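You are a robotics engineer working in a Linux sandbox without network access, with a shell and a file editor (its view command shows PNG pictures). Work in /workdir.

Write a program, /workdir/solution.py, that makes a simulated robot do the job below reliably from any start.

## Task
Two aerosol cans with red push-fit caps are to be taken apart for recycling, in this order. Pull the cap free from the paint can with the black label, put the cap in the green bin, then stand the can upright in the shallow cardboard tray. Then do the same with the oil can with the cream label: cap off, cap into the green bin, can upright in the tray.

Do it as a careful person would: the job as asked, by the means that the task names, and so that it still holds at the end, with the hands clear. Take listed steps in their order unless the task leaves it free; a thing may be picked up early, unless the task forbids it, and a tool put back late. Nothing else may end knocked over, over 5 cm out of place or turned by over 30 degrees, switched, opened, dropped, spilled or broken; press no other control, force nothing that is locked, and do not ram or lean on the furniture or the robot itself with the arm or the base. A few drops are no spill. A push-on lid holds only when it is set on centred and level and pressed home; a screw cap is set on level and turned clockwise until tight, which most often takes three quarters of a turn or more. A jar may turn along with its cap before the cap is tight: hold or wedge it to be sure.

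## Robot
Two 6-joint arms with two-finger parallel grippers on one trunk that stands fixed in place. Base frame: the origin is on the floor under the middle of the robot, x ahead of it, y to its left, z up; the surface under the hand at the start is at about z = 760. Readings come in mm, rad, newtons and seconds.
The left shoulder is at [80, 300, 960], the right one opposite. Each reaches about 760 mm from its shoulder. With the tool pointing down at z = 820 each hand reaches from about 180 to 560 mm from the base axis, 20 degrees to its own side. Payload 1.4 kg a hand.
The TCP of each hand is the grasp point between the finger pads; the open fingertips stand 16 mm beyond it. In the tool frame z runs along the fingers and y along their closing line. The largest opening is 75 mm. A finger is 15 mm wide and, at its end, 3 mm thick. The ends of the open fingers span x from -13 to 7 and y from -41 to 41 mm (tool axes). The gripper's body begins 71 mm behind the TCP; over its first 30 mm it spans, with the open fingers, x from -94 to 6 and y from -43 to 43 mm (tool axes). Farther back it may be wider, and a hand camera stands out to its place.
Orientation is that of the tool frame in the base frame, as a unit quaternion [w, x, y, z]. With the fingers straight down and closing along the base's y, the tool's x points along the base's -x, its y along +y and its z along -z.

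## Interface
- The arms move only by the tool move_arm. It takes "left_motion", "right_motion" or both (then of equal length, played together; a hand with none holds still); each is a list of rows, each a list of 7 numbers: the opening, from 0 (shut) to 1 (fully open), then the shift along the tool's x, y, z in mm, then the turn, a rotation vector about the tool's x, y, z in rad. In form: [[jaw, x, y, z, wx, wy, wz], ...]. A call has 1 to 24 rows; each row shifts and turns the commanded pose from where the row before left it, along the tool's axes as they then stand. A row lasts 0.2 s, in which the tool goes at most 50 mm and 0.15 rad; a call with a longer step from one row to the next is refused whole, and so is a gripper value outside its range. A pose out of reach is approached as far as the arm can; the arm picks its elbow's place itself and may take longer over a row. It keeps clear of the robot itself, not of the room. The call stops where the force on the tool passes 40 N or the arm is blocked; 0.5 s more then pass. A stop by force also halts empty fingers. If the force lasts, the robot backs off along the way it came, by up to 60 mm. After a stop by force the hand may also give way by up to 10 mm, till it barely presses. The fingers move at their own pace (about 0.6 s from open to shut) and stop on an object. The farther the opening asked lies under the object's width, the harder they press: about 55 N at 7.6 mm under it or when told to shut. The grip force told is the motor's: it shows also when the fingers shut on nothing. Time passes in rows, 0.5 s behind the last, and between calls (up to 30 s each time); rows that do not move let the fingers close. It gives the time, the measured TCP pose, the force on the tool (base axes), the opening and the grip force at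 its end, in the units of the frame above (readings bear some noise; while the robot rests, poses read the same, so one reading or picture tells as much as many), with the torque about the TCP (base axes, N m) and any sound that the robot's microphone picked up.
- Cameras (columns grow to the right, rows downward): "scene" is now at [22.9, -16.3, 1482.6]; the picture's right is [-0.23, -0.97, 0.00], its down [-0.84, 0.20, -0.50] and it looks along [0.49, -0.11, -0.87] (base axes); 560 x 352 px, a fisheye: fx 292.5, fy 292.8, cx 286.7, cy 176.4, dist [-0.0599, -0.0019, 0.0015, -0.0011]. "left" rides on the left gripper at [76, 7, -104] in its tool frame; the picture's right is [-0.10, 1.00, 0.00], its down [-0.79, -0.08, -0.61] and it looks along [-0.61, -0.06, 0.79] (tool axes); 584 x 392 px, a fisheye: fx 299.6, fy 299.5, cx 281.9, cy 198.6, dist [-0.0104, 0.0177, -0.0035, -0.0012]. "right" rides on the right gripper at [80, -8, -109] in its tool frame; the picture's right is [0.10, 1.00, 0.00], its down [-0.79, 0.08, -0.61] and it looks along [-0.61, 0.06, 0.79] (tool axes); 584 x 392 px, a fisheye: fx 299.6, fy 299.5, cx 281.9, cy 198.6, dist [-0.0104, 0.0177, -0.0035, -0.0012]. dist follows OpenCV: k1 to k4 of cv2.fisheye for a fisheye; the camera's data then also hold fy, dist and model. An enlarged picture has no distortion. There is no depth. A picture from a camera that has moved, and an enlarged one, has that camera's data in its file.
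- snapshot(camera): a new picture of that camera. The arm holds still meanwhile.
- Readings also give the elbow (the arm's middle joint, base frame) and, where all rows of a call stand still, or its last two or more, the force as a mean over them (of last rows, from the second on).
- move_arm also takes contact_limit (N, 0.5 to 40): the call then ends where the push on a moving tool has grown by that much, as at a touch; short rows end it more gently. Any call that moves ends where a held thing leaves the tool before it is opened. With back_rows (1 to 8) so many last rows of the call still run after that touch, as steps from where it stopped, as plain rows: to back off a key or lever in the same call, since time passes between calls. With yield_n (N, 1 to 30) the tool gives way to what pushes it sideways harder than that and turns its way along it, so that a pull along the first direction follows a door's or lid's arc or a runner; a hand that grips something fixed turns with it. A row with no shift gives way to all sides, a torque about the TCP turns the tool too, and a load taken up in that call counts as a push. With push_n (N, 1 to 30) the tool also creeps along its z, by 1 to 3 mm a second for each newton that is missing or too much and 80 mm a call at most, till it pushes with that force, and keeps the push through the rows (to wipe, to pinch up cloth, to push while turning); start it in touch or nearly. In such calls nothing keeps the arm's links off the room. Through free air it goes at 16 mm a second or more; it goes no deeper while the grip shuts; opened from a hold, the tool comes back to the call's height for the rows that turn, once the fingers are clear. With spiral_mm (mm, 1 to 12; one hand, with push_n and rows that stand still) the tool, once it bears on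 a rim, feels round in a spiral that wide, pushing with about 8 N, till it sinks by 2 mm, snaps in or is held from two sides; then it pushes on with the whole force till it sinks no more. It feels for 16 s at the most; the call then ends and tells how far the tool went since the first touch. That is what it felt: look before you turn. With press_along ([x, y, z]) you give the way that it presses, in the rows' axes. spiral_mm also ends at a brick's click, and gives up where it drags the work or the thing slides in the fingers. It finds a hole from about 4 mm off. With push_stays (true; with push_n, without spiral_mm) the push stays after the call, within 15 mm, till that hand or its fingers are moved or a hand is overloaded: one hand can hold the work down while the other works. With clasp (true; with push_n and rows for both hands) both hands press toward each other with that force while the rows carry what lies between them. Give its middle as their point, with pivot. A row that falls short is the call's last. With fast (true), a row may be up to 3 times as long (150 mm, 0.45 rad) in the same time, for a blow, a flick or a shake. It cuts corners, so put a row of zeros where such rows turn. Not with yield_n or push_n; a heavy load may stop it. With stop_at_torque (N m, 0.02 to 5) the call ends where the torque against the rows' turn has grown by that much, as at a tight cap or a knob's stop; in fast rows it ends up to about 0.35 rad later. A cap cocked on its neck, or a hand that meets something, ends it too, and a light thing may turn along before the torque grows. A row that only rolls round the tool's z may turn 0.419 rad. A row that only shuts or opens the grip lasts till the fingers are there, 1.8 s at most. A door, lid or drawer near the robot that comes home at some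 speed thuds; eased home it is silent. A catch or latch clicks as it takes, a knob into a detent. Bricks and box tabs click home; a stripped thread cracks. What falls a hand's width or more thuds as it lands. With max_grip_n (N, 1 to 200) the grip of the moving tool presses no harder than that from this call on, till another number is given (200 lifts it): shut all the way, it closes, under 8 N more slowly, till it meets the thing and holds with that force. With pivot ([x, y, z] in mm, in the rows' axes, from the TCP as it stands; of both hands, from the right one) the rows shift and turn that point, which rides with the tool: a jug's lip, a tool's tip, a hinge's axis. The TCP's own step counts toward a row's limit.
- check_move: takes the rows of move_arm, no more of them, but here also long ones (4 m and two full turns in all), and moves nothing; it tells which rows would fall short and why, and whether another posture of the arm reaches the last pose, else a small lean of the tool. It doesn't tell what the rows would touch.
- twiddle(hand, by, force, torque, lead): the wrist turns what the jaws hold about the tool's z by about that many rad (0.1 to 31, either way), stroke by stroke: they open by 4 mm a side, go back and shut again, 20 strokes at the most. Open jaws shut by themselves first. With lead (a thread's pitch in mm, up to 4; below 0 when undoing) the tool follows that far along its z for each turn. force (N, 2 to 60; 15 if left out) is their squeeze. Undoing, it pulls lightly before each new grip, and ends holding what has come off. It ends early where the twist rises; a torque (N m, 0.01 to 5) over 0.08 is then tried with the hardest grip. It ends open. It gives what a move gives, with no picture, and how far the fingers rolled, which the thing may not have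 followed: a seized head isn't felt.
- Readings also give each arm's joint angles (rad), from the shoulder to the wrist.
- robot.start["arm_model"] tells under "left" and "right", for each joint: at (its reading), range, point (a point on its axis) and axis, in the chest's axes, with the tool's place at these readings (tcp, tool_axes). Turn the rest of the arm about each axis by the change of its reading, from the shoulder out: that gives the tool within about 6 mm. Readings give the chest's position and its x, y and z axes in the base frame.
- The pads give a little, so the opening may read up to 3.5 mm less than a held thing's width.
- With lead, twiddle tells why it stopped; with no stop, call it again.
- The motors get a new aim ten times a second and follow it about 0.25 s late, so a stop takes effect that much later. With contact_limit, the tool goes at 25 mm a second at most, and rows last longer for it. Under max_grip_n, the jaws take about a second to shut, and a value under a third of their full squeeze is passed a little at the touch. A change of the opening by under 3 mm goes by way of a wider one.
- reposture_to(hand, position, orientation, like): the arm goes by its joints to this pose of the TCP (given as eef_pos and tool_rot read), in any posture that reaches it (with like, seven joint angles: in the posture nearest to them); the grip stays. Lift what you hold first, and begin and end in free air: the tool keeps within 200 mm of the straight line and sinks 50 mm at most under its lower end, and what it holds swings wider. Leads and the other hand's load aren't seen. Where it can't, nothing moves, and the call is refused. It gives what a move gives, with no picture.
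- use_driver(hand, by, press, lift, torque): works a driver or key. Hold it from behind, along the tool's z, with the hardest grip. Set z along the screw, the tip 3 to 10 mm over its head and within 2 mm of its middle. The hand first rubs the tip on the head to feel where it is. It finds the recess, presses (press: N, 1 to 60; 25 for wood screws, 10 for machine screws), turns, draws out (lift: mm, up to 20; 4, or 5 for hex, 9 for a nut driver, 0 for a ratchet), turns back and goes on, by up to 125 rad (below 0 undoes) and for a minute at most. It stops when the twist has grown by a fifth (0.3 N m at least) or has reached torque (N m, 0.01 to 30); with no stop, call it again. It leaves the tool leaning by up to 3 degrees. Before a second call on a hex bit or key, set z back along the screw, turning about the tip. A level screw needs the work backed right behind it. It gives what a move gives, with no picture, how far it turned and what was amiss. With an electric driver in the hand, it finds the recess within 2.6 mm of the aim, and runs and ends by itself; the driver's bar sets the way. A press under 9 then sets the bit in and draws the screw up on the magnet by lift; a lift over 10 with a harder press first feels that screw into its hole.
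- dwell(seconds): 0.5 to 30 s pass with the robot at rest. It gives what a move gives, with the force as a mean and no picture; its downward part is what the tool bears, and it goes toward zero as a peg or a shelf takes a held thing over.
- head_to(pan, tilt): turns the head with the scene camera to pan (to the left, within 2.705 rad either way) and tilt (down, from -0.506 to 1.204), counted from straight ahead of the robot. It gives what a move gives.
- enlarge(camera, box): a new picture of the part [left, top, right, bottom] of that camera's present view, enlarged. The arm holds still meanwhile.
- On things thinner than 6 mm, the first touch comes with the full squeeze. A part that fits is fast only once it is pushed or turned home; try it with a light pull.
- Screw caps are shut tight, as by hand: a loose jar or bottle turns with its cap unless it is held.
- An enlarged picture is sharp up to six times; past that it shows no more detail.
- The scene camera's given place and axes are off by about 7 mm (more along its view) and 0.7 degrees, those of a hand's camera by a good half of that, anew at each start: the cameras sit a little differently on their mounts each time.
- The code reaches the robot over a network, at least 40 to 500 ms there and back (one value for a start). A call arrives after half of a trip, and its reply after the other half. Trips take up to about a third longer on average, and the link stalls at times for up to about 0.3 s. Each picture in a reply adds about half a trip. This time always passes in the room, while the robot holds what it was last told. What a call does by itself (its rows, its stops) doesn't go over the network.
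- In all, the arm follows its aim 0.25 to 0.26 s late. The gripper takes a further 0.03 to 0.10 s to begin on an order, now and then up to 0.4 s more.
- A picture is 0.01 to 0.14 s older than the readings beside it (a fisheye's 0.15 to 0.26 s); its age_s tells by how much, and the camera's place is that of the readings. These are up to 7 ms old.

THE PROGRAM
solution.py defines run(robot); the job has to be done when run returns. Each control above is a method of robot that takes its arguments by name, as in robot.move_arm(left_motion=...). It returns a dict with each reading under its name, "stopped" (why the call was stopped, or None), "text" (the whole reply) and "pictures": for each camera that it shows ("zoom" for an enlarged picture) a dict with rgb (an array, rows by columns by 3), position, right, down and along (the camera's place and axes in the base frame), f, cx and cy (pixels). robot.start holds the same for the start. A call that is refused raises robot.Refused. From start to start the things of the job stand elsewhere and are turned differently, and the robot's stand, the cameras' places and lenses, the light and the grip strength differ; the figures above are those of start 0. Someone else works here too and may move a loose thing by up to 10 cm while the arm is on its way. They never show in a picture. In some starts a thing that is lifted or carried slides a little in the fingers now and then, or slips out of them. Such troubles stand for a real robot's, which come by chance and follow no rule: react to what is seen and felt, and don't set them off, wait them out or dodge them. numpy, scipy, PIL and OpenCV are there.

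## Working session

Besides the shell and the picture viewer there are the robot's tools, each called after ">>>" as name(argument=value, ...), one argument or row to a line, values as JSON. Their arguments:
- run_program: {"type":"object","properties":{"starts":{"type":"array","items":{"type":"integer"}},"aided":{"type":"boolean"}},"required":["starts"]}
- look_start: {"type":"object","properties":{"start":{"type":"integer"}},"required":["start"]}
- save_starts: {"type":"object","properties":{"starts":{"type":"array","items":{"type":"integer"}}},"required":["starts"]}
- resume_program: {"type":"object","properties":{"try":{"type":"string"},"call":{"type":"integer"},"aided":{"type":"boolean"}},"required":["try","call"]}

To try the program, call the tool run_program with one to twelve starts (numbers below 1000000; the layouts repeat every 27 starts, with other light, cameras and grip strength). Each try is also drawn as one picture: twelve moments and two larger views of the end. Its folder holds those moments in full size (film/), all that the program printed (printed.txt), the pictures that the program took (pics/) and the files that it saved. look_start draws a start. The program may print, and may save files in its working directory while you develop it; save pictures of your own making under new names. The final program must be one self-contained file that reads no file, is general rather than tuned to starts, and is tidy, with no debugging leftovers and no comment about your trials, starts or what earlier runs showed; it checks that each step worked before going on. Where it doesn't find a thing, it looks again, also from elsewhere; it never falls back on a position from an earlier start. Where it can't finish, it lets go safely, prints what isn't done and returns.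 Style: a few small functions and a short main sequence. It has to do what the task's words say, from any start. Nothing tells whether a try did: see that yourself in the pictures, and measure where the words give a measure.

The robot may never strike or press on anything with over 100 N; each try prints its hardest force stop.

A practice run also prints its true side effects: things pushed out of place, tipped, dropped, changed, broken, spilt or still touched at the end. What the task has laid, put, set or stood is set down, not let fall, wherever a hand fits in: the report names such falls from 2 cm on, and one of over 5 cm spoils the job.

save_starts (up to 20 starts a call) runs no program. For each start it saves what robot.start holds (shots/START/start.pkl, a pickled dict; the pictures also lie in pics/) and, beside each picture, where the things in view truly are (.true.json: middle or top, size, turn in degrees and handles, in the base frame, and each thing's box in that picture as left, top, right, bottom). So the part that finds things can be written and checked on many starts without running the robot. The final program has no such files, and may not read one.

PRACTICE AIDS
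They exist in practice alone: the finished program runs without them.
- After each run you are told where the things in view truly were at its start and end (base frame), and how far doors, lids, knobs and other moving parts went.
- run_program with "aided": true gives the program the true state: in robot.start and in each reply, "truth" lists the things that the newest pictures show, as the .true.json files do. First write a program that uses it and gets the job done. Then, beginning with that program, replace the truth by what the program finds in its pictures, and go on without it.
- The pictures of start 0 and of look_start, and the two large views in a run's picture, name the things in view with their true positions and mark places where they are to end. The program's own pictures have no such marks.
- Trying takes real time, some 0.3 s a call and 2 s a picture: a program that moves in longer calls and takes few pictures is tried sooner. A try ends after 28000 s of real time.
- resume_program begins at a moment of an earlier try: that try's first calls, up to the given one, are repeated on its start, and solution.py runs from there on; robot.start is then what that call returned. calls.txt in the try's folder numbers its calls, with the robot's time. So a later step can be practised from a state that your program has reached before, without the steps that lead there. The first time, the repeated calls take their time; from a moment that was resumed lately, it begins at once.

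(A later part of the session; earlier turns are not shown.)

View /workdir/pics/a.png

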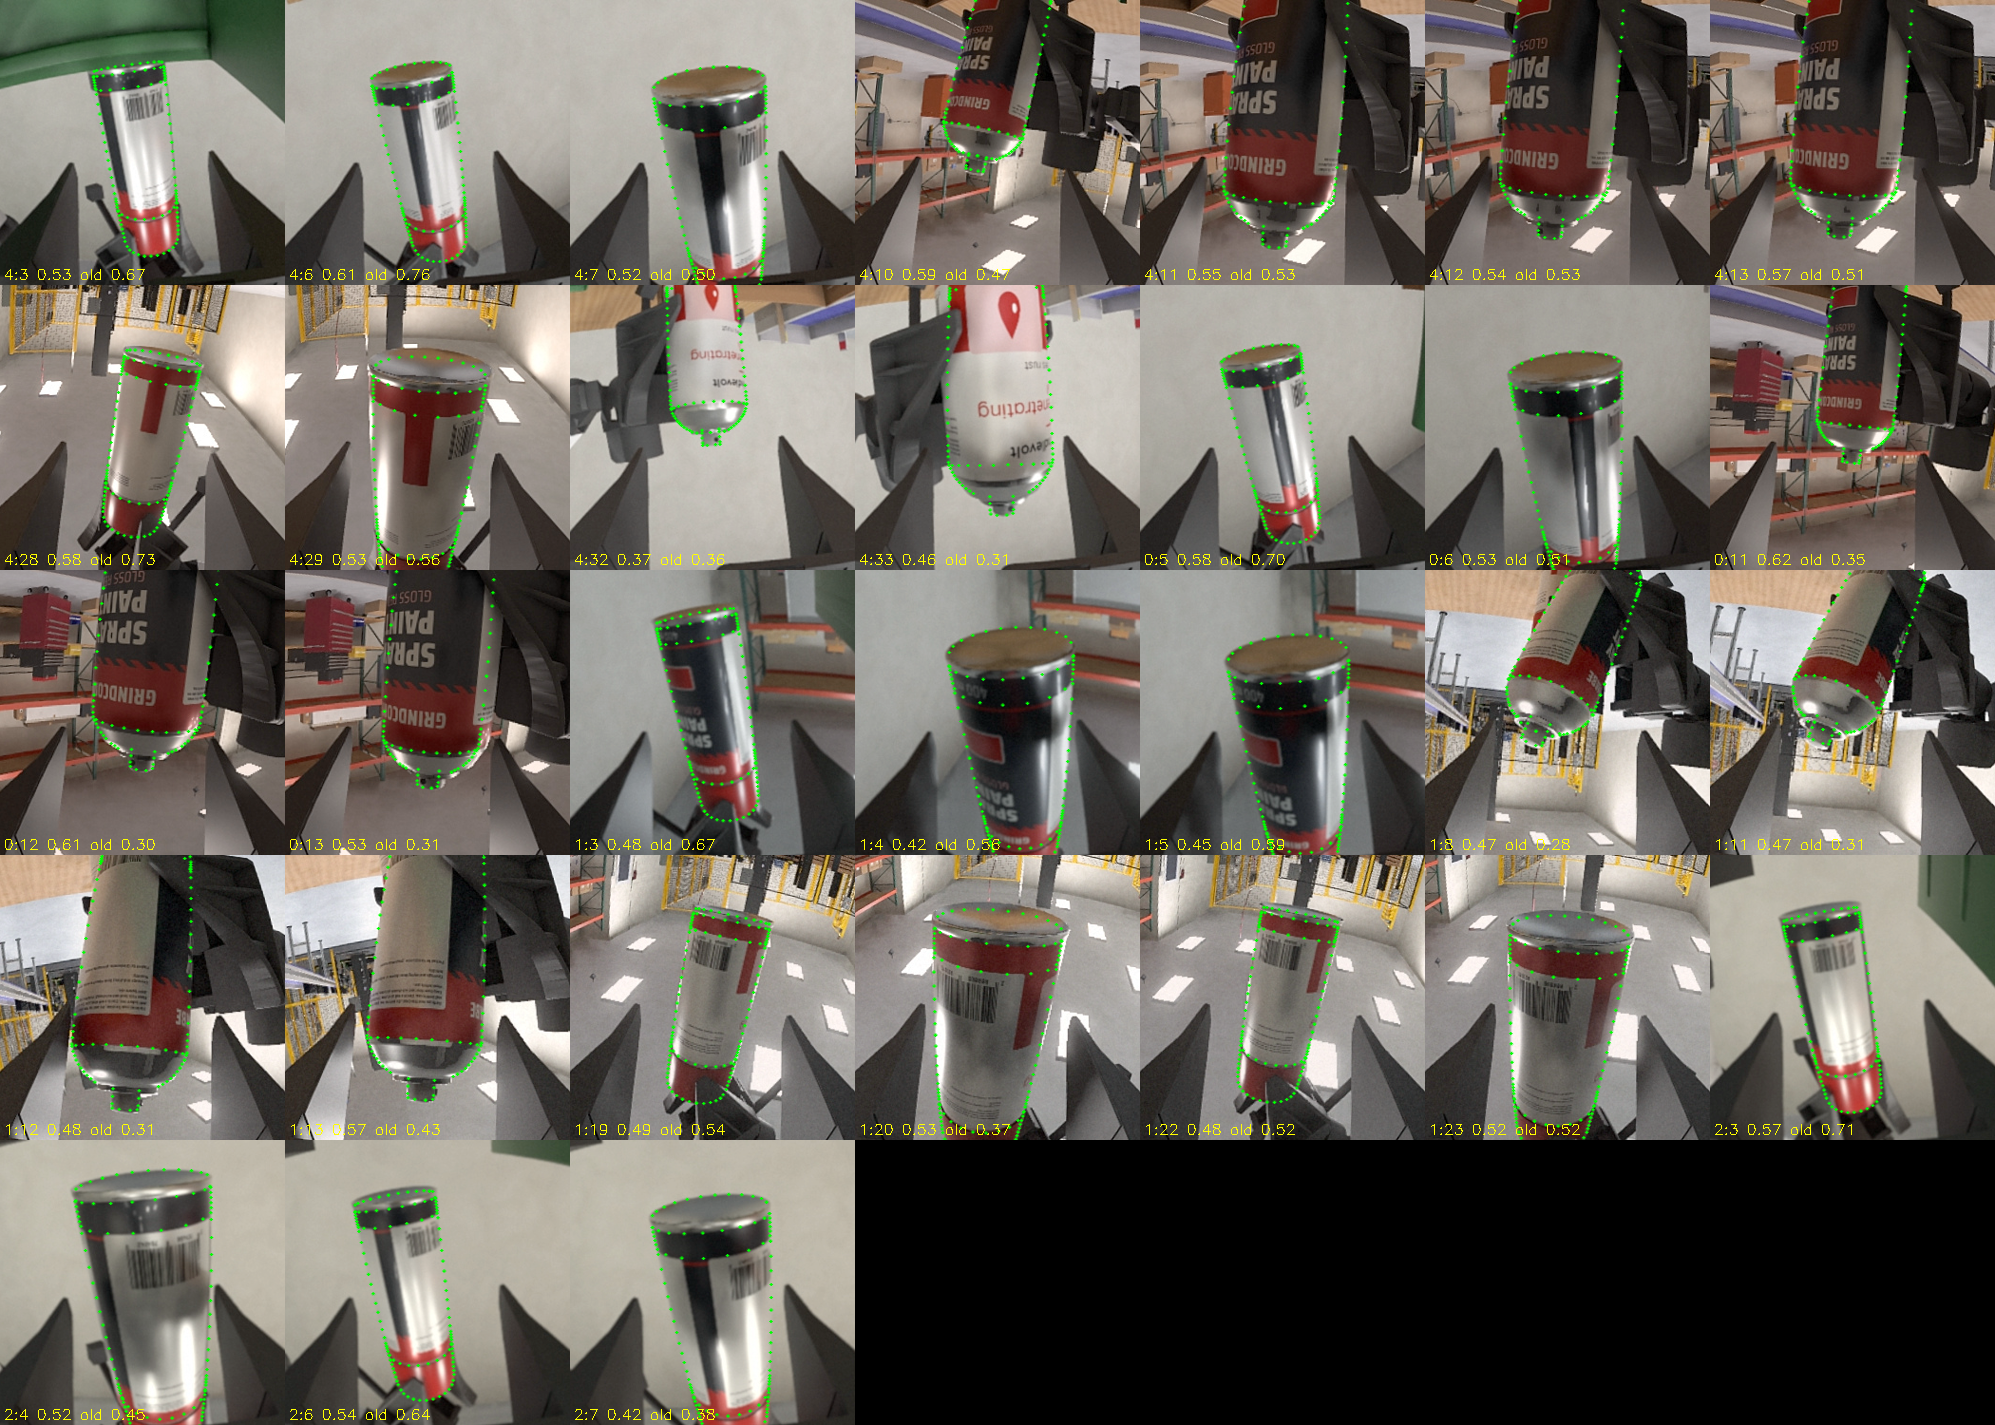

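```bash
cd /workdir/dev && ls -la && wc -l p*.py && cat p1_head.py p2*.py
```

```text
total 240
drwxr-xr-x 3 agent agent  4096 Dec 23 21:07 .
drwxr-xr-x 7 agent agent  4096 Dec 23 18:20 ..
-rw-r--r-- 1 agent agent  3849 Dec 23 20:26 dbg.py
-rw-r--r-- 1 agent agent  1406 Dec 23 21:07 ds.py
-rw-r--r-- 1 agent agent   719 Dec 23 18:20 e1.py
-rw-r--r-- 1 agent agent  1842 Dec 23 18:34 e2.py
-rw-r--r-- 1 agent agent   760 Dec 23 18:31 e3.py
-rw-r--r-- 1 agent agent   953 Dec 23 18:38 e4.py
-rw-r--r-- 1 agent agent  1225 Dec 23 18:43 e5.py
-rw-r--r-- 1 agent agent  7608 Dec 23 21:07 ed.py
-rw-r--r-- 1 agent agent  3111 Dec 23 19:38 f1.txt
-rw-r--r-- 1 agent agent  2842 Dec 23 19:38 f2.txt
-rw-r--r-- 1 agent agent  6152 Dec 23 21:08 gt.pkl
-rw-r--r-- 1 agent agent  1230 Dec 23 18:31 kin.py
-rw-r--r-- 1 agent agent  2374 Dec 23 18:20 lib0.py
-rw-r--r-- 1 agent agent   447 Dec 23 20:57 m1.txt
-rwxr-xr-x 1 agent agent   184 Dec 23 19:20 mk.sh
-rw-r--r-- 1 agent agent   165 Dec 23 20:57 mkx.sh
drwxr-xr-x 2 agent agent  4096 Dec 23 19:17 old
-rw-r--r-- 1 agent agent  3472 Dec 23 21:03 p1_head.py
-rw-r--r-- 1 agent agent 10791 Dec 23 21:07 p2_vision.py
-rw-r--r-- 1 agent agent  9743 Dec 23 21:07 p3_world.py
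-rw-r--r-- 1 agent agent  8632 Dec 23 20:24 p4_plan.py
-rw-r--r-- 1 agent agent  7791 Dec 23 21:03 p5_robot.py
-rw-r--r-- 1 agent agent  7869 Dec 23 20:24 p6_see.py
-rw-r--r-- 1 agent agent  9572 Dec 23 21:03 p7_steps.py
-rw-r--r-- 1 agent agent   228 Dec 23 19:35 sub.py
-rw-r--r-- 1 agent agent   575 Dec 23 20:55 t1.py
-rw-r--r-- 1 agent agent   298 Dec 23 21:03 t2.py
-rw-r--r-- 1 agent agent   931 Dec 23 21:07 t3.py
-rw-r--r-- 1 agent agent  4289 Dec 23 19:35 t_fake.py
-rw-r--r-- 1 agent agent  1337 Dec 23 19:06 t_finger.py
-rw-r--r-- 1 agent agent  1764 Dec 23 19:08 t_finger2.py
-rw-r--r-- 1 agent agent   990 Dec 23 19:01 t_lay.py
-rw-r--r-- 1 agent agent  2803 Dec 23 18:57 t_plan.py
-rw-r--r-- 1 agent agent  2229 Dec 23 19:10 t_plate.py
-rw-r--r-- 1 agent agent  2135 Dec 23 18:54 t_scene.py
-rw-r--r-- 1 agent agent   234 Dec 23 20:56 tr.py
-rw-r--r-- 1 agent agent   751 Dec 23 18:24 v1.py
-rw-r--r-- 1 agent agent   471 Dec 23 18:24 v2.py
-rw-r--r-- 1 agent agent   975 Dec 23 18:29 v3.py
-rw-r--r-- 1 agent agent  1147 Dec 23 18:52 v4.py
-rw-r--r-- 1 agent agent   836 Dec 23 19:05 v5.py
-rw-r--r-- 1 agent agent  1028 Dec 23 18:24 vis.py
-rw-r--r-- 1 agent agent  1321 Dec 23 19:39 vw.py
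-rw-r--r-- 1 agent agent   219 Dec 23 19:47 vz.py
-rw-r--r-- 1 agent agent   850 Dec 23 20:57 x_pull.py
  102 p1_head.py
  208 p2_vision.py
  217 p3_world.py
  166 p4_plan.py
  160 p5_robot.py
  159 p6_see.py
  234 p7_steps.py
 1246 total
"""Pulls the caps off two aerosol cans, bins the caps and stands the cans in the tray.

One hand lifts a can by its cap, the other grips its foot, and they pull apart. The first hand
sets the cap down in the bin, takes the can back and stands it in the tray. What a hand can't
bring to its place goes to the other one by way of the table. After any trouble the robot looks
at the scene anew and carries on from what it finds.

Lengths are in mm and angles in rad, in the base frame. A pose is a 4 x 4 matrix, and most
functions also take whole stacks of poses. The pose of a can, cap or box has its origin in the
middle of the foot and its z along the axis.
"""
from dataclasses import dataclass, replace

import cv2
import numpy as np
from scipy.spatial import ConvexHull
from scipy.spatial.transform import Rotation, Slerp

TABLE = 760.0
RADIUS = 33.0
CAN_WEIGHT, PULL = 4.0, 6.0
rng = np.random.default_rng(0)


class Trouble(Exception):
    """A step did not work out; the scene has to be looked at anew."""


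# ---------------------------------------------------------------- poses

def vec(x, y, z):
    return np.stack(np.broadcast_arrays(x, y, z), -1).astype(float)


def shift(x=0.0, y=0.0, z=0.0):
    offset = vec(x, y, z)
    pose = np.tile(np.eye(4), offset.shape[:-1] + (1, 1))
    pose[..., :3, 3] = offset
    return pose


def turn(axis, angle):
    i, j = {"x": (1, 2), "y": (2, 0), "z": (0, 1)}[axis]
    pose = np.tile(np.eye(4), np.shape(angle) + (1, 1))
    pose[..., i, i] = pose[..., j, j] = np.cos(angle)
    pose[..., j, i] = np.sin(angle)
    pose[..., i, j] = -np.sin(angle)
    return pose


def make_pose(position, axes):
    pose = shift(*np.moveaxis(position, -1, 0))
    pose[..., :3, :3] = axes
    return pose


def tip(point, about_x, about_y):
    """A tilt about a point."""
    return shift(*point) @ turn("x", about_x) @ turn("y", about_y) @ shift(*-point)


def aim(heading, pitch):
    """A tool that points toward a heading and down by a pitch, its jaws level."""
    return turn("z", heading) @ turn("y", np.pi / 2 + pitch)


def carry(pose, points):
    """Points (n, 3) given in a frame, or in each of a stack of frames, in the base frame."""
    return points @ np.swapaxes(pose[..., :3, :3], -1, -2) + pose[..., None, :3, 3]


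def inverse(pose):
    return np.linalg.inv(pose)


def norm(vectors):
    return np.sqrt((vectors * vectors).sum(-1))


def grid(*axes):
    """All combinations of the values, one flat array for each axis."""
    return [a.ravel() for a in np.meshgrid(*axes, indexing="ij")]


def best_index(values):
    return np.unravel_index(np.argmax(values), values.shape)


def search(merit, seeds, spread, rounds=5, brood=400):
    """Improves on rows of numbers in ever finer steps; returns the best merit and its row."""
    trials = seeds
    for stage in np.linspace(0, 1, rounds):
        merits = np.concatenate([merit(part, stage) for part in np.array_split(trials, 1 + len(trials) // 1500)])
        elite = trials[np.argsort(-merits)[:int(brood * (0.12 - 0.1 * stage))]]
        first, second, third = elite[rng.integers(len(elite), size=(3, brood))]
        noise = rng.normal(size=first.shape) * rng.uniform(0.2, 1, (brood, 1)) * spread * 0.06 ** stage
        trials = np.vstack([elite, first + noise + (second - third) * rng.uniform(0, 0.7, (brood, 1))])
    return merits.max(), elite[0]


def scatter(middle, spread, count=1500):
    return rng.normal(middle, spread, (count, len(spread)))


# ---------------------------------------------------------------- pictures

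NEUTRAL, PRIOR = 0.25, 0.005


def project(picture, points):
    """Pixel columns and rows at which points show."""
    axes = np.stack([picture["right"], picture["down"], picture["along"]], 1)
    x, y, z = np.moveaxis(((points - picture["position"]) @ axes).astype(np.float32), -1, 0)
    off = np.sqrt(x * x + y * y) + 1e-6
    angle = np.arctan2(off, z)
    bent = np.minimum(angle, 1.3)
    scale = angle * np.polyval([*picture["dist"][::-1], 1], bent * bent) / off
    return np.stack([picture["cx"] + picture["f"] * x * scale, picture["cy"] + picture["fy"] * y * scale], -1)


def on_level(picture, mask, level):
    """The points at a height that the pixels of a mask show, as far as they are near."""
    x = (columns - picture["cx"]) / picture["f"]
    y = (rows - picture["cy"]) / picture["fy"]
    angle = off = np.hypot(x, y) + 1e-9
    for _ in range(6):
        angle = off / np.polyval([*picture["dist"][::-1], 1], angle * angle)
    rays = vec(x * np.sin(angle) / off, y * np.sin(angle) / off, np.cos(angle))
    rays = rays @ np.stack([picture["right"], picture["down"], picture["along"]])
    rays = rays[rays[:, 2] < -0.2]
    points = picture["position"] + rays * (level - picture["position"][2]) / rays[:, 2:]
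    return points[norm(points[:, :2]) < 1400]


def sample(image, pixels):
    """The image's values at rows of pixels; zero outside it."""
    return cv2.remap(image, pixels.astype(np.float32), None, cv2.INTER_LINEAR)


def tint(picture, colour):
    """How much each pixel has of a colour, from 0 to 1."""
    rgb = cv2.GaussianBlur(picture["rgb"].astype(np.float32), (0, 0), 0.7)
    r, g, b = np.moveaxis(rgb, -1, 0)
    total = r + g + b + 30
    if colour == "red":
        level = (np.minimum(r - g, r - 2 * g + b) / total - 0.04) / 0.25
    elif colour == "green":
        level = ((g - np.maximum(r, b)) / total - 0.01) / 0.12
    elif colour == "brown":
        level = (np.minimum(r - g, 1.5 * (g - b)) / total - 0.02) / 0.05
    else:
        level = 1 - np.log(total / 60) / 2.5
    return np.clip(level, 0, 1)


def patches(picture, colour, least=20):
    """Masks of the patches of a colour, the largest first."""
    mask = (tint(picture, colour) > 0.5) & (picture["hidden"] == 0)
    _, labels, stats, _ = cv2.connectedComponentsWithStats(mask.astype(np.uint8))
    areas = stats[1:, cv2.CC_STAT_AREA]
    return [labels == 1 + i for i in np.argsort(-areas) if areas[i] >= least]


def hide(picture, points, rim=2):
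    """Leaves the convex shape of these points out of all later searches in a picture."""
    hull = cv2.convexHull(np.round(project(picture, points)).astype(np.int32))
    cv2.fillConvexPoly(picture["hidden"], hull, 1)
    cv2.polylines(picture["hidden"], [hull], True, 1, 2 * rim)


def edge_maps(picture, colour):
    """For each pixel: the direction of any edge, the directions in which a colour and darkness
    grow, and whether it is in view."""
    image = cv2.GaussianBlur(np.log(picture["rgb"].astype(np.float32) + 20), (0, 0), 0.8)
    gy, gx = np.gradient(2 * image - 1.4 * image.mean(-1, keepdims=True), axis=(0, 1))
    strength = np.sqrt((gx * gx + gy * gy).sum(-1))
    weight = (0.6 + np.minimum(strength, 0.4)) / (strength * strength + 0.04 ** 2)
    maps = np.dstack([(gx * gx - gy * gy).sum(-1) * weight, 2 * (gx * gy).sum(-1) * weight,
                      *np.gradient(5 * tint(picture, colour))[::-1], *np.gradient(7 * tint(picture, "dark"))[::-1]])
    return maps * (1 - picture["hidden"])[..., None]


def trace(picture, outline):
    """An outline in a picture: its pixels, the inward direction at each, and its weights."""
    points, tangents, weights = outline
    pixels = project(picture, points)
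    along = project(picture, points + tangents) - pixels
    return pixels, along[..., ::-1] * np.float32([1, -1]) / (norm(along)[..., None] + 1e-9), weights


def agreement(maps, in_view, pixels, normals, weights):
    """How well traced outlines lie on edges. What is out of view counts as middling."""
    x, y = normals[..., 0], normals[..., 1]
    plain, tinted = sample(maps[0], pixels), sample(maps[1], pixels)
    scores = (weights[..., 0] * (plain[..., 0] * (x * x - y * y) + plain[..., 1] * 2 * x * y)
              + weights[..., 1] * (tinted[..., 0] * x + tinted[..., 1] * y)
              + weights[..., 2] * (tinted[..., 2] * x + tinted[..., 3] * y))
    return (scores + NEUTRAL * abs(weights).sum(-1) * (1 - sample(in_view, pixels))).mean(-1)


def fit(picture, colour, outline, place, seeds, blur):
    """Searches for the numbers from which place makes the pose whose outline fits best. The best
    seeds climb on their own, from coarse to fine. Returns a score, the pose and the numbers."""
    maps, in_view = edge_maps(picture, colour), 1 - picture["hidden"]
    mean, spread, size = seeds.mean(0), seeds.std(0), seeds.shape[1]

    def traced(rows):
        return trace(picture, outline(picture["position"], place(*rows.reshape(-1, size).T)))

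    trials = seeds[:, None]
    for stage in np.linspace(0, 1, 10):
        sigma, count = blur * (0.6 / blur) ** stage, int(64 / 16 ** stage)
        blurred = np.split(cv2.GaussianBlur(maps, (0, 0), sigma) * (np.hypot(sigma, 1.3) / 1.43).item(), [2], -1)
        scores = agreement(blurred, in_view, *traced(trials)).reshape(trials.shape[:2])
        merits = scores - PRIOR * (((trials - mean) / spread) ** 2).sum(-1)
        best = np.argsort(-merits.max(1))[:count]
        rows, scores = trials[best, merits[best].argmax(1)], scores[best, merits[best].argmax(1)]
        # The next steps are shaped so that each moves the outline by about the blur.
        probes = rows[:, None] + np.eye(size + 1, size, -1) * spread / 100
        pixels, normals = (part.reshape(count, size + 1, -1, 2) for part in traced(probes)[:2])
        slopes = ((pixels[:, 1:] - pixels[:, :1]) * normals[:, :1]).sum(-1) * 100 / sigma
        shape = np.linalg.cholesky(inverse(slopes @ slopes.swapaxes(1, 2) * size / slopes.shape[2] + 4 * np.eye(size)))
        lengths = np.linspace(0, 1.5, int(200 / count ** 0.6))[:, None]
        trials = rows[:, None] + (lengths * rng.normal(size=(count, len(lengths), size))) @ shape.swapaxes(1, 2) * spread
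    pixels, _, weights = traced(rows[0])
    weights, seen = abs(weights).sum(-1), sample(in_view, pixels)
    score = (scores[0] - NEUTRAL * (weights * (1 - seen)).mean()) / max((weights * seen).mean(), 0.4 * weights.mean())
    return score, place(*rows[:1].T)[0], rows[0]


# ---------------------------------------------------------------- outlines

FINGER_EDGE = np.array([[-43, 0, -43], [-23, 0, -11.7], [-6.2, 0, 11.7], [7, 0, 13.3],
                        [7, 2.4, 14], [7, 5, 0], [7, 7.1, -12.5], [7, 21.6, -47.2]])


def join(parts):
    """One outline from parts: points, tangents, and the weights there of any edge, of an edge
    with the colour inside, and of one that is darker inside."""
    weights = [np.stack([np.broadcast_to(weight, part[0].shape[:2]) for weight in (*part[2:], 0, 0)[:3]], -1)
               for part in parts]
    return (np.concatenate([part[0] for part in parts], 1),
            np.concatenate([np.broadcast_to(part[1], part[0].shape) for part in parts], 1),
            np.concatenate(weights, 1, dtype=np.float32))


def line(start, end, count, *weights):
    steps = (np.arange(count)[:, None] + 0.5) / count
    run = (end - start)[:, None]
    return start[:, None] + steps * run, run / norm(run)[..., None], *weights


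def finger_outline(_eye, tools):
    """The open fingers, as their hand's camera sees them."""
    parts = []
    for side in (1, -1):
        corners = carry(tools, ((FINGER_EDGE + [0, 37.5, 0]) * [1, side, 1])[::side])
        parts += [line(corners[:, i], corners[:, i + 1], count, 1.0, 0, -0.7)
                  for i, count in enumerate((12, 10, 6, 3, 6, 6, 12)[::side])]
    return join(parts)


def box_outline(eye, poses, size, front, green):
    """An open box, whose wall at +x is front high: its rim, its walls' lower edges, its corners."""
    corners = np.array([[1, -1, 1], [1, 1, 1], [-1, 1, 1], [-1, -1, 1]]) * size * [0.5, 0.5, 1]
    rim = carry(poses, corners - np.sign(corners) * [2, 2, 0])
    low = carry(poses, np.minimum(corners - np.sign(corners) * [2, 2, 0], [np.inf, np.inf, front]))
    foot = carry(poses, corners * [1, 1, 0] - np.sign(corners) * [3, 3, 0])
    outer = np.cross(np.roll(rim, -1, 1) - rim, eye - rim)[..., 2:] < 0
    parts = []
    for i, top in enumerate((low, rim, rim, rim)):
        j, near, side = (i + 1) % 4, outer[:, i], 1.0 * outer[:, i] - outer[:, i - 1]
        parts += [line(top[:, i], top[:, j], 16, 1.0, green * ~near),
                  line(foot[:, i], foot[:, j], 12, np.where(near | (not green), 0.7, 0), green * near),
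                  line(rim[:, i], foot[:, i], 6, 0.3 + 0.5 * abs(side), green * side)]
    return join(parts)


def round_outline(eye, poses, sides, rings):
    """A body of revolution. Sides are (radius, height, radius, height, points, red, dark); rings
    are (radius, height, kind, points, red, dark), of the kinds "top", "foot", "band" and "cup"."""
    axis, foot = poses[:, :3, 2], poses[:, :3, 3]
    above = ((eye - foot) * axis).sum(-1)
    front = eye - foot - above[:, None] * axis
    distance = norm(front) + 1e-6
    front, across = front / distance[:, None], np.cross(axis, front) / distance[:, None]
    graze = np.arccos(np.minimum(RADIUS / distance, 1))[:, None]

    def spoke(angle):
        return np.cos(angle)[..., None] * front[:, None] + np.sin(angle)[..., None] * across[:, None]

    def at(radius, height, angle):
        return (foot + height * axis)[:, None] + radius * spoke(angle)

    parts = []
    for r0, h0, r1, h1, count, *tints in sides:
        cosine = ((r0 - (above - h0) * (r0 - r1) / (h1 - h0)) / distance)[:, None]
        angle, weights = np.arccos(np.clip(cosine, -1, 1)), [weight * (abs(cosine) < 1) for weight in (1, *tints)]
        parts += [line(at(r0, h0, angle)[:, 0], at(r1, h1, angle)[:, 0], count, *weights),
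                  line(at(r1, h1, -angle)[:, 0], at(r0, h0, -angle)[:, 0], count, *weights)]
    for radius, height, kind, count, *tints in rings:
        higher = (above > height)[:, None]
        far = {"top": higher, "foot": ~higher}.get(kind, np.zeros_like(higher))
        span = np.pi if kind == "cup" else 0.9 * np.where(far, np.pi - graze, graze)
        angle = np.pi * far + span * np.linspace(-1, 1, count)
        sense = np.where(far != (kind == "top"), -1, 1)[..., None]
        parts.append((at(radius, height, angle), sense * spoke(angle + np.pi / 2),
                      1.0 * higher if kind == "cup" else 1.0, *tints))
    return join(parts)
```

```bash
cd /workdir/dev && cat p3*.py p4*.py
```

```text
# ---------------------------------------------------------------- the things

DOME = [(32.5, 1), (29, 8), (24, 14), (17, 19), (7.5, 19), (7.5, 32)]  # radius, height over the rim


@dataclass
class Solid:
    """A block with rounded corners on the foot of its pose."""
    pose: np.ndarray
    half: tuple
    radius: float
    height: float

    def gap(self, points):
        x, y, z = np.tensordot(self.pose[:3, :3], points - self.pose[:3, 3], (0, -1)).astype(np.float32)
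        side = outside(abs(x) - self.half[0], abs(y) - self.half[1]) - self.radius
        return outside(side, abs(z - self.height / 2) - self.height / 2)


def outside(first, second):
    """The signed distance from a corner, given those from its two faces."""
    return np.sqrt(np.maximum(first, 0) ** 2 + np.maximum(second, 0) ** 2) + np.minimum(np.maximum(first, second), 0)


@dataclass
class Balls:
    centres: np.ndarray
    radii: np.ndarray

    def gap(self, points):
        squares = ((points * points).sum(-1)[..., None] + (self.centres ** 2).sum(-1)[..., None, :]
                   - 2 * points @ np.swapaxes(self.centres, -1, -2))
        return (np.sqrt(abs(squares)) - self.radii).min(-1)


@dataclass(eq=False)
class Box:
    """The bin or the tray. Front is the height of one end wall."""
    name: str
    size: tuple
    front: float
    floor: float
    green: bool
    pose: np.ndarray = None

    def solids(self, hollow):
        x, y, height = self.size[0] / 2, self.size[1] / 2, self.size[2]
        if not hollow:
            return [Solid(self.pose, (x, y), 0, height)]
        return [Solid(self.pose @ shift(x - 3), (3, y), 0, self.front), Solid(self.pose @ shift(3 - x), (3, y), 0, height),
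                *[Solid(self.pose @ shift(y=side * (y - 3)), (x, 3), 0, height) for side in (1, -1)]]

    def depth(self, points):
        """How far inside its walls points lie."""
        local = (points - self.pose[:3, 3]) @ self.pose[:3, :3]
        return (np.array(self.size[:2]) / 2 - 6 - abs(local[..., :2])).min(-1)

    def outline(self, eye, poses):
        return box_outline(eye, poses, self.size, self.front, self.green)


@dataclass(eq=False)
class Thing:
    """A can ("capped" or "bare") or a loose "cap". Rim is the height of its straight wall, and
    banded says that it is red just under the rim."""
    name: str
    kind: str
    rim: float
    height: float
    banded: bool
    pose: np.ndarray = None
    done: bool = False

    def solid(self):
        return Solid(self.pose, (0, 0), RADIUS, self.height)

    def middle(self):
        return self.pose[:3, 3] + self.pose[:3, 2] * self.height / 2

    def upright(self):
        return self.pose[2, 2] > 0.9

    def hull(self):
        """Points on its surface, in its own frame."""
        angle, level = grid(np.arange(8) * np.pi / 4, np.linspace(0, self.height, 2 + int(self.height / 60)))
        return vec(RADIUS * np.cos(angle), RADIUS * np.sin(angle), level)

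    def outline(self, eye, poses):
        rim, top = self.rim, self.height
        if self.kind == "cap":
            return round_outline(eye, poses, [(33, 0, 32, top - 3, 10, 1)],
                                 [(33, 0, "foot", 12, 1), (31, top - 1, "top", 14, 1)])
        low, high = 1 - self.banded, 1 * self.banded
        sides = [(33, 4, 33, 17, 5, low, high), (33, 17, 33, rim - 14, 12), (33, rim - 14, 33, rim, 4, high)]
        rings = [(32, 0, "foot", 12), (33, 4, "band", 10, low, high), (33, 17, "band", 8, -low, -high)]
        if self.kind == "capped":
            sides += [(33, rim, 32, top - 3, 8, 1)]
            rings += [(33, rim, "band", 10, low), (31, top - 1, "top", 12, 1)]
        else:
            sides += [(r0, rim + h0, r1, rim + h1, 3) for (r0, h0), (r1, h1) in zip(DOME, DOME[1:]) if h1 > h0]
            rings += [(33, rim, "band", 12, -high), (16, rim + 20, "cup", 8), (7.5, top, "top", 4)]
        return round_outline(eye, poses, sides, rings)


# ---------------------------------------------------------------- the arms
# A posture is (yaw, reach, height, pitch, swing, roll): where the last joint lies round the
# arm's first axis, and how the hand is turned there.

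SIDE = {"left": 1, "right": -1}
MOUNT = {hand: shift(60, 300 * side, 960) for hand, side in SIDE.items()}
TRUNK = [Solid(shift(40, 0, 860), (120, 420), 0, 35), Solid(shift(-45, 0, 890), (0, 0), 50, 700),
         *[Solid(mount @ shift(z=-70), (0, 0), 50, 110) for mount in MOUNT.values()]]
SHOULDER, UPPER_ARM, FOREARM, CRANK, WRIST = 20.0, 264.0, 252.3, 0.24, 73.8
HAND = shift(44, 0, 166.6)
STIFFNESS = (10e3, 80e3, 80e3)
JOINTS_LOW = np.array([-2.5, -1.48, 0.30, -1.50, -1.48, -2.0])
JOINTS_HIGH = np.array([2.5, 2.0, 2.98, 1.50, 1.48, 2.0])
FINGER = np.array([  # balls: x, z, the finger's thickness there, radius
    [0, 9, 4, 7], [-1, -8, 7, 8], [-15, -8, 7, 8], [-2, -25, 13, 9], [-17, -25, 13, 9], [-32, -25, 12, 9],
    [-6, -42, 22, 13], [-28, -42, 22, 13], [-50, -42, 22, 13],
    *[[x, -57, 28, 14] for x in (-7, -27, -47, -66, -85)]], float)
PALM = np.array([  # balls: x, y, z, radius
    *[[x, y, -76, 12] for x in (-85, -58, -32, -6) for y in (-33, 0, 33)],
    [-44, 0, -105, 32], [-44, 0, -135, 32], [-44, 0, -166, 36],
    [10, 0, -118, 11], [35, 0, -118, 11], [60, 0, -118, 12], [87, 0, -116, 22]], float)


def posture_of(hand, tool):
    last = inverse(MOUNT[hand]) @ tool @ inverse(HAND)
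    x, y, height = np.moveaxis(last[..., :3, 3], -1, 0)
    yaw = np.arctan2(y, x)
    axes = turn("z", -yaw) @ last
    pitch = np.arctan2(axes[..., 0, 2], axes[..., 2, 2]) % (2 * np.pi)
    swing = np.arcsin(np.clip(axes[..., 1, 2], -1, 1))
    roll = np.arctan2(axes[..., 1, 0], axes[..., 1, 1])
    return np.stack([yaw, np.hypot(x, y), height, pitch, swing, roll], -1)


def tool_at(hand, posture):
    yaw, reach, height, pitch, swing, roll = np.moveaxis(posture, -1, 0)
    return (MOUNT[hand] @ turn("z", yaw) @ shift(reach, 0, height) @ turn("y", pitch)
            @ turn("x", -swing) @ turn("z", roll) @ HAND)


def joints_at(posture):
    """The joint angles, and the distance from the shoulder to the wrist."""
    yaw, reach, height, pitch, swing, roll = np.moveaxis(posture, -1, 0)
    out, up = reach - SHOULDER - WRIST * np.sin(pitch), height - WRIST * np.cos(pitch)
    cosine = (out ** 2 + up ** 2 - UPPER_ARM ** 2 - FOREARM ** 2) / (2 * UPPER_ARM * FOREARM)
    bend = np.arccos(np.clip(cosine, -1, 1))
    lift = np.arctan2(out, up) - np.arctan2(FOREARM * np.sin(bend), UPPER_ARM + FOREARM * np.cos(bend))
    return np.stack([yaw, lift, bend + CRANK, pitch - lift - bend - CRANK, swing, roll], -1), np.hypot(out, up)


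def slack(posture):
    """How far the arm is from its limits: 1 is ample, and below zero it can't go."""
    joints, stretch = joints_at(posture)
    angles = np.minimum(joints - JOINTS_LOW, JOINTS_HIGH - joints).min(-1)
    return np.minimum(angles / 0.2, (UPPER_ARM + FOREARM - 5 - stretch) / 40)


def pivots(hand, posture):
    """The frames of the wrist, the elbow and the shoulder, whose joints turn about y."""
    yaw, reach, height, pitch = np.moveaxis(posture, -1, 0)[:4]
    plane = MOUNT[hand] @ turn("z", yaw)
    shoulder = plane @ shift(SHOULDER) @ turn("y", joints_at(posture)[0][..., 1])
    return plane @ shift(reach, 0, height) @ turn("y", pitch) @ shift(z=-WRIST), shoulder @ shift(z=UPPER_ARM), shoulder


def braced(hand, tools, weight):
    """The poses to command so that the soft joints hold the tool at these under a weight."""
    for joint, stiffness in zip(pivots(hand, posture_of(hand, tools)), STIFFNESS):
        lever = np.cross(joint[..., :3, 1], tools[..., :3, 3] - joint[..., :3, 3])[..., 2]
        tools = joint @ turn("y", weight * lever / stiffness) @ inverse(joint) @ tools
    return tools


def arm_balls(hand, posture, opening=75):
    """Balls that cover the hand, the wrist and the forearm."""
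    x, z, thickness, radius = FINGER.T
    y = opening / 2 + thickness - radius
    local = np.vstack([vec(x, y, z), vec(x, -y, z), PALM[:, :3]])
    wrist, elbow, _ = pivots(hand, posture)
    forearm = wrist[..., None, :3, 3] + np.linspace(0, 1, 5)[:, None] * (elbow - wrist)[..., None, :3, 3]
    motor = carry(wrist, vec([-55], 0, WRIST - 5))
    return Balls(np.concatenate([carry(tool_at(hand, posture), local), motor, forearm], -2),
                 np.concatenate([radius, radius, PALM[:, 3], [42, 42], [45] * 4]))


def clearance(hand, posture, solids, load=None):
    """The least gap between the arm, with the points of its load, and the table or a solid."""
    balls = arm_balls(hand, posture, 75 if load is None else 65)
    points, radii = balls.centres, balls.radii
    fingers = 10 * (radii < 10)
    gap = (points[..., 2] - TABLE - radii + fingers).min(-1)
    if load is not None:
        points = np.concatenate([points, carry(tool_at(hand, posture), load)], -2)
        radii = np.concatenate([radii, np.zeros(len(load))])
    for solid in [*TRUNK, *solids]:
        gap = np.minimum(gap, (solid.gap(points) - radii).min(-1))
    return gap


def ease(hand, tools, moves, solids, load=None, tight=10.0, ample=35.0):
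    """How easy tool poses are for an arm, also after each of the moves (up, back) from there.
    1 is easy; at zero or below they are out of reach or too tight."""
    result = np.ones(tools.shape[:-2])
    for up, back in [(0, 0), *moves]:
        good = result > 0
        posture = posture_of(hand, shift(z=up) @ tools[good] @ shift(z=-back))
        value = np.minimum(slack(posture), 1 - 0.1 * posture[:, 4] ** 2)
        room = (clearance(hand, posture[value > 0], solids, load) - tight) / (ample - tight)
        value[value > 0] = np.minimum(value[value > 0], room)
        result[good] = np.minimum(result[good], value)
    return result


# ---------------------------------------------------------------- planning

HEADINGS = turn("z", np.radians(np.arange(0, 360, 8)))
STAND_OFF = 105.0
FOOT_GRIP = shift(z=42) @ aim(0, 0)
OVER_BIN, OVER_TRAY, OVER_TABLE = 145.0, 100.0, 50.0


def grips(thing):
    """Ways to grip a thing, the best first: tool poses in its frame, for a heading of zero."""
    if thing.kind == "cap":
        ways = [(pitch, thing.height / 2) for pitch in range(-180, 180, 15)]
    elif thing.kind == "bare":
        ways = [(pitch, thing.rim - 26) for pitch in (35, 45, 25, 15)]
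    elif thing.upright():
        ways = [(pitch, thing.height - 24) for pitch in (50, 40, 60, 30, 20)]
    else:
        ways = [(12, thing.rim - 28)]
    return np.array([shift(z=height) @ aim(0, np.radians(pitch)) for pitch, height in ways])


def reach(arm, poses, ways, solids, rise=OVER_TABLE):
    """Tool poses for each pose of a thing, way to grip it and heading, and the ease of each."""
    tools = poses[..., None, None, :, :] @ HEADINGS @ ways[:, None]
    moves = [(0, STAND_OFF / 2), (0, STAND_OFF), (rise / 2, 0), (rise, 0)]
    return tools, ease(arm.hand, tools, moves, solids) * (1 - 0.1 * np.arange(len(ways)) / len(ways))[:, None]


def plan_stand(arm, points, ways, solids, rise):
    """For each point and way to grip, the best tool pose that stands a thing there, and its ease."""
    room = (np.min([solid.gap(points) for solid in solids], 0) - RADIUS - 5) / 30
    tools, eases = reach(arm, shift(*points.T), ways, solids, rise)
    tools = np.take_along_axis(tools, eases.argmax(2)[..., None, None, None], 2)[:, :, 0]
    return tools, np.minimum(eases.max(2), room[:, None])


def plan_tray(cell, arm, can, ways):
    """For each way to grip a can, the best tool pose that stands it in the tray, and its ease."""
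    x, y = grid(*[np.linspace(-140, 140, 15)] * 2)
    points = carry(cell.tray.pose, vec(x, y, cell.tray.floor))
    points = points[norm(points - MOUNT[arm.hand][:3, 3]) < 820]
    if not len(points):
        return ways, np.zeros(len(ways))
    tools, eases = plan_stand(arm, points, ways, cell.solids(can, cell.tray), OVER_TRAY)
    away = norm(points - MOUNT[cell.other(arm).hand][:3, 3])
    best = (np.minimum(eases, 0.8) + (eases > 0.4) * away[:, None] / 1500).argmax(0)
    return tools[best, range(len(ways))], eases[best, range(len(ways))]


def plan_relay(cell, arm, taker):
    """A tool pose that stands the arm's load on the table where the taker can pick it up."""
    thing, solids = arm.load, cell.solids(arm.load)
    x, y = grid(np.arange(200, 760, 25), np.arange(-500, 501, 25))
    points = vec(x, y, TABLE)
    points = points[(cell.table_depth(points) > 70) & (cell.bin.depth(points) < 0) & (cell.tray.depth(points) < 0)]
    points = points[np.min([solid.gap(points) for solid in solids], 0) > RADIUS + 10]
    tools, eases = plan_stand(arm, points, arm.grip[None], solids, OVER_TABLE)
    points, tools, eases = points[eases[:, 0] > 0], tools[eases > 0], eases[eases > 0]
    if not len(points):
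        raise Trouble(f"no free place on the table for the {thing.name}")
    picks = plan_stand(taker, points, grips(replace(thing, pose=np.eye(4))), solids, OVER_TABLE)[1].max(1)
    both = np.minimum(eases, picks)
    return tools[np.argmax(np.minimum(both, 0.7) + (both > 0) - norm(points - arm.tool[:3, 3]) / 2000)]


def plan_bin(cell, arm, cap, grip):
    """A tool pose that puts a cap so gripped on the bin's floor, and its ease. The first cap
    goes toward one end, to leave room for the second."""
    load, solids = carry(inverse(grip), cap.hull()), cell.solids(cap, cell.bin)
    moves = [(OVER_BIN * share, 0) for share in (0.3, 0.6, 1)]
    first = not any(each.done for _, each in cell.jobs)

    def place(x, y, lean_x, lean_y, heading):
        tools = cell.bin.pose @ shift(x, y) @ turn("x", lean_x) @ turn("y", lean_y) @ aim(heading, np.pi / 2)
        return shift(z=cell.bin.pose[2, 3] + cell.bin.floor - carry(tools, load)[..., 2].min(-1)) @ tools

    def merit(trials, _stage):
        tools = place(*trials.T)
        value = np.minimum(ease(arm.hand, tools, moves, solids, load, 2, 18), cell.bin.depth(tools[:, :3, 3]) / 30)
        return value + (value > 0) * (1 + first * abs(trials[:, 0]) / 120)

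    seeds = rng.uniform([-70, -35, -0.5, -0.6, 1.3], [70, 35, 0.5, 0.6, 1.85], (5000, 5))
    seeds[::2, 4] *= -1
    tool = place(*search(merit, seeds, [12, 8, 0.12, 0.12, 0.08])[1][:, None])
    return tool[0], ease(arm.hand, tool, moves, solids, load, 2, 18)[0]


def peril(cell, points):
    """How bad it would be to lose a thing at these points: high up, off the table or over the bin."""
    return (np.maximum(points[..., 2] - TABLE, 0) / 600 + np.clip((90 - cell.table_depth(points)) / 200, 0, 1)
            + 0.2 * np.clip(cell.bin.depth(points) / 70 + 1, 0, 1))


def plan_meeting(cell, carrier, way):
    """Tool poses at which the other hand can grip the carrier's load in a way, and their merit."""
    taker, solids, load = cell.other(carrier), cell.solids(carrier.load), carrier.load_points()
    parting = (0, STAND_OFF) if carrier.holds_foot() else (70, 0)

    def place(x, y, z, heading, skew):
        poses = shift(x, y, z) @ turn("z", heading)
        return poses @ carrier.grip, poses @ turn("z", np.pi + skew) @ way

    def merit(trials, _stage):
        held, taken = place(*trials.T)
        value = np.minimum(ease(carrier.hand, held, [(-15, 0), parting], solids, load),
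                           ease(taker.hand, taken, [(-15, 0), (0, STAND_OFF), (0, -60)], solids))
        good = value > 0
        first = arm_balls(carrier.hand, posture_of(carrier.hand, held[good]))
        second = arm_balls(taker.hand, posture_of(taker.hand, taken[good]))
        value[good] = np.minimum(value[good], (first.gap(second.centres) - second.radii).min(-1) / 14)
        cost = peril(cell, trials[:, :3]) + norm(held[:, :3, 3] - carrier.tool[:3, 3]) / 2000
        return np.where(value > 0, 3 + np.minimum(value, 0.8) - cost, value)

    seeds = rng.uniform([220, -300, 800, 0.3, -0.9], [650, 300, 1020, 2.3, 0.9], (6000, 5))
    seeds[:, 3] *= -SIDE[carrier.hand]
    value, numbers = search(merit, seeds, [40, 40, 20, 0.15, 0.15])
    return (value, *place(*numbers))


def plan_aside(cell, arm, busy):
    """A tool pose near by at which an arm keeps its load upright and well clear of busy balls."""
    solids, load = cell.solids(arm.load), arm.load_points()

    def place(x, y, z, heading):
        return shift(x, y, z) @ turn("z", heading) @ arm.grip

    def merit(trials, _stage):
        tools = place(*trials.T)
        value = np.minimum(ease(arm.hand, tools, [], solids, load), ease(arm.hand, tools, [], [busy], load, 30, 70))
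        cost = peril(cell, trials[:, :3]) + norm(tools[:, :3, 3] - arm.tool[:3, 3]) / 1000
        return np.where(value > 0, 3 + np.minimum(value, 0.8) - cost, value)

    seeds = rng.uniform([200, -100, 800, -1.6], [700, 650, 1050, 0.8], (3000, 4))
    return place(*search(merit, seeds * [1, SIDE[arm.hand], 1, SIDE[arm.hand]], [40, 40, 20, 0.15])[1])


def plan_route(cell, arm, goal):
    """Tool poses along a short, clear way to a goal."""
    start, end = posture_of(arm.hand, arm.tool), posture_of(arm.hand, goal)
    solids, load = [*cell.solids(arm.load), *cell.other(arm).solids()], arm.load_points()
    spread = np.tile([0.4, 150, 150, 0.4, 0.3, 0.1], 2)

    def path(bends, count):
        t = np.linspace(0, 1, count)[:, None]
        return start + t * (end - start) + 3 * t * (1 - t) * ((1 - t) * bends[..., None, :6] + t * bends[..., None, 6:])

    def merit(bends, _stage):
        postures = path(bends, 30)
        tools = tool_at(arm.hand, postures)
        gaps = clearance(arm.hand, postures, solids, load)
        cost = (norm(np.diff(tools[..., :3, 3], axis=1)).sum(1) / 1000 + 0.02 * ((bends / spread) ** 2).sum(1)
                + (np.maximum(55 - gaps, 0) ** 2).mean(1) / 500 + np.maximum(25 - gaps, 0).max(1) / 10
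                + 5 * np.maximum(0.25 - slack(postures), 0).max(1))
        if arm.load:
            cost += peril(cell, tools[..., :3, 3]).mean(1)
        return -cost

    for daring in (1, 2, 3):
        seeds = scatter(np.tile([0, -30, 100, 0, 0, 0], 2), spread, 200 * daring) * rng.uniform(0, daring, (200 * daring, 1))
        postures = path(search(merit, seeds, spread / 2, rounds=4 + daring, brood=80 * daring)[1], 60)
        gaps = clearance(arm.hand, postures, solids, load)
        if gaps.min() > min(28 - 7 * daring, gaps[0] - 4, gaps[-1] - 4):
            return tool_at(arm.hand, postures)
    raise Trouble(f"no clear way for the {arm.hand} arm")
```

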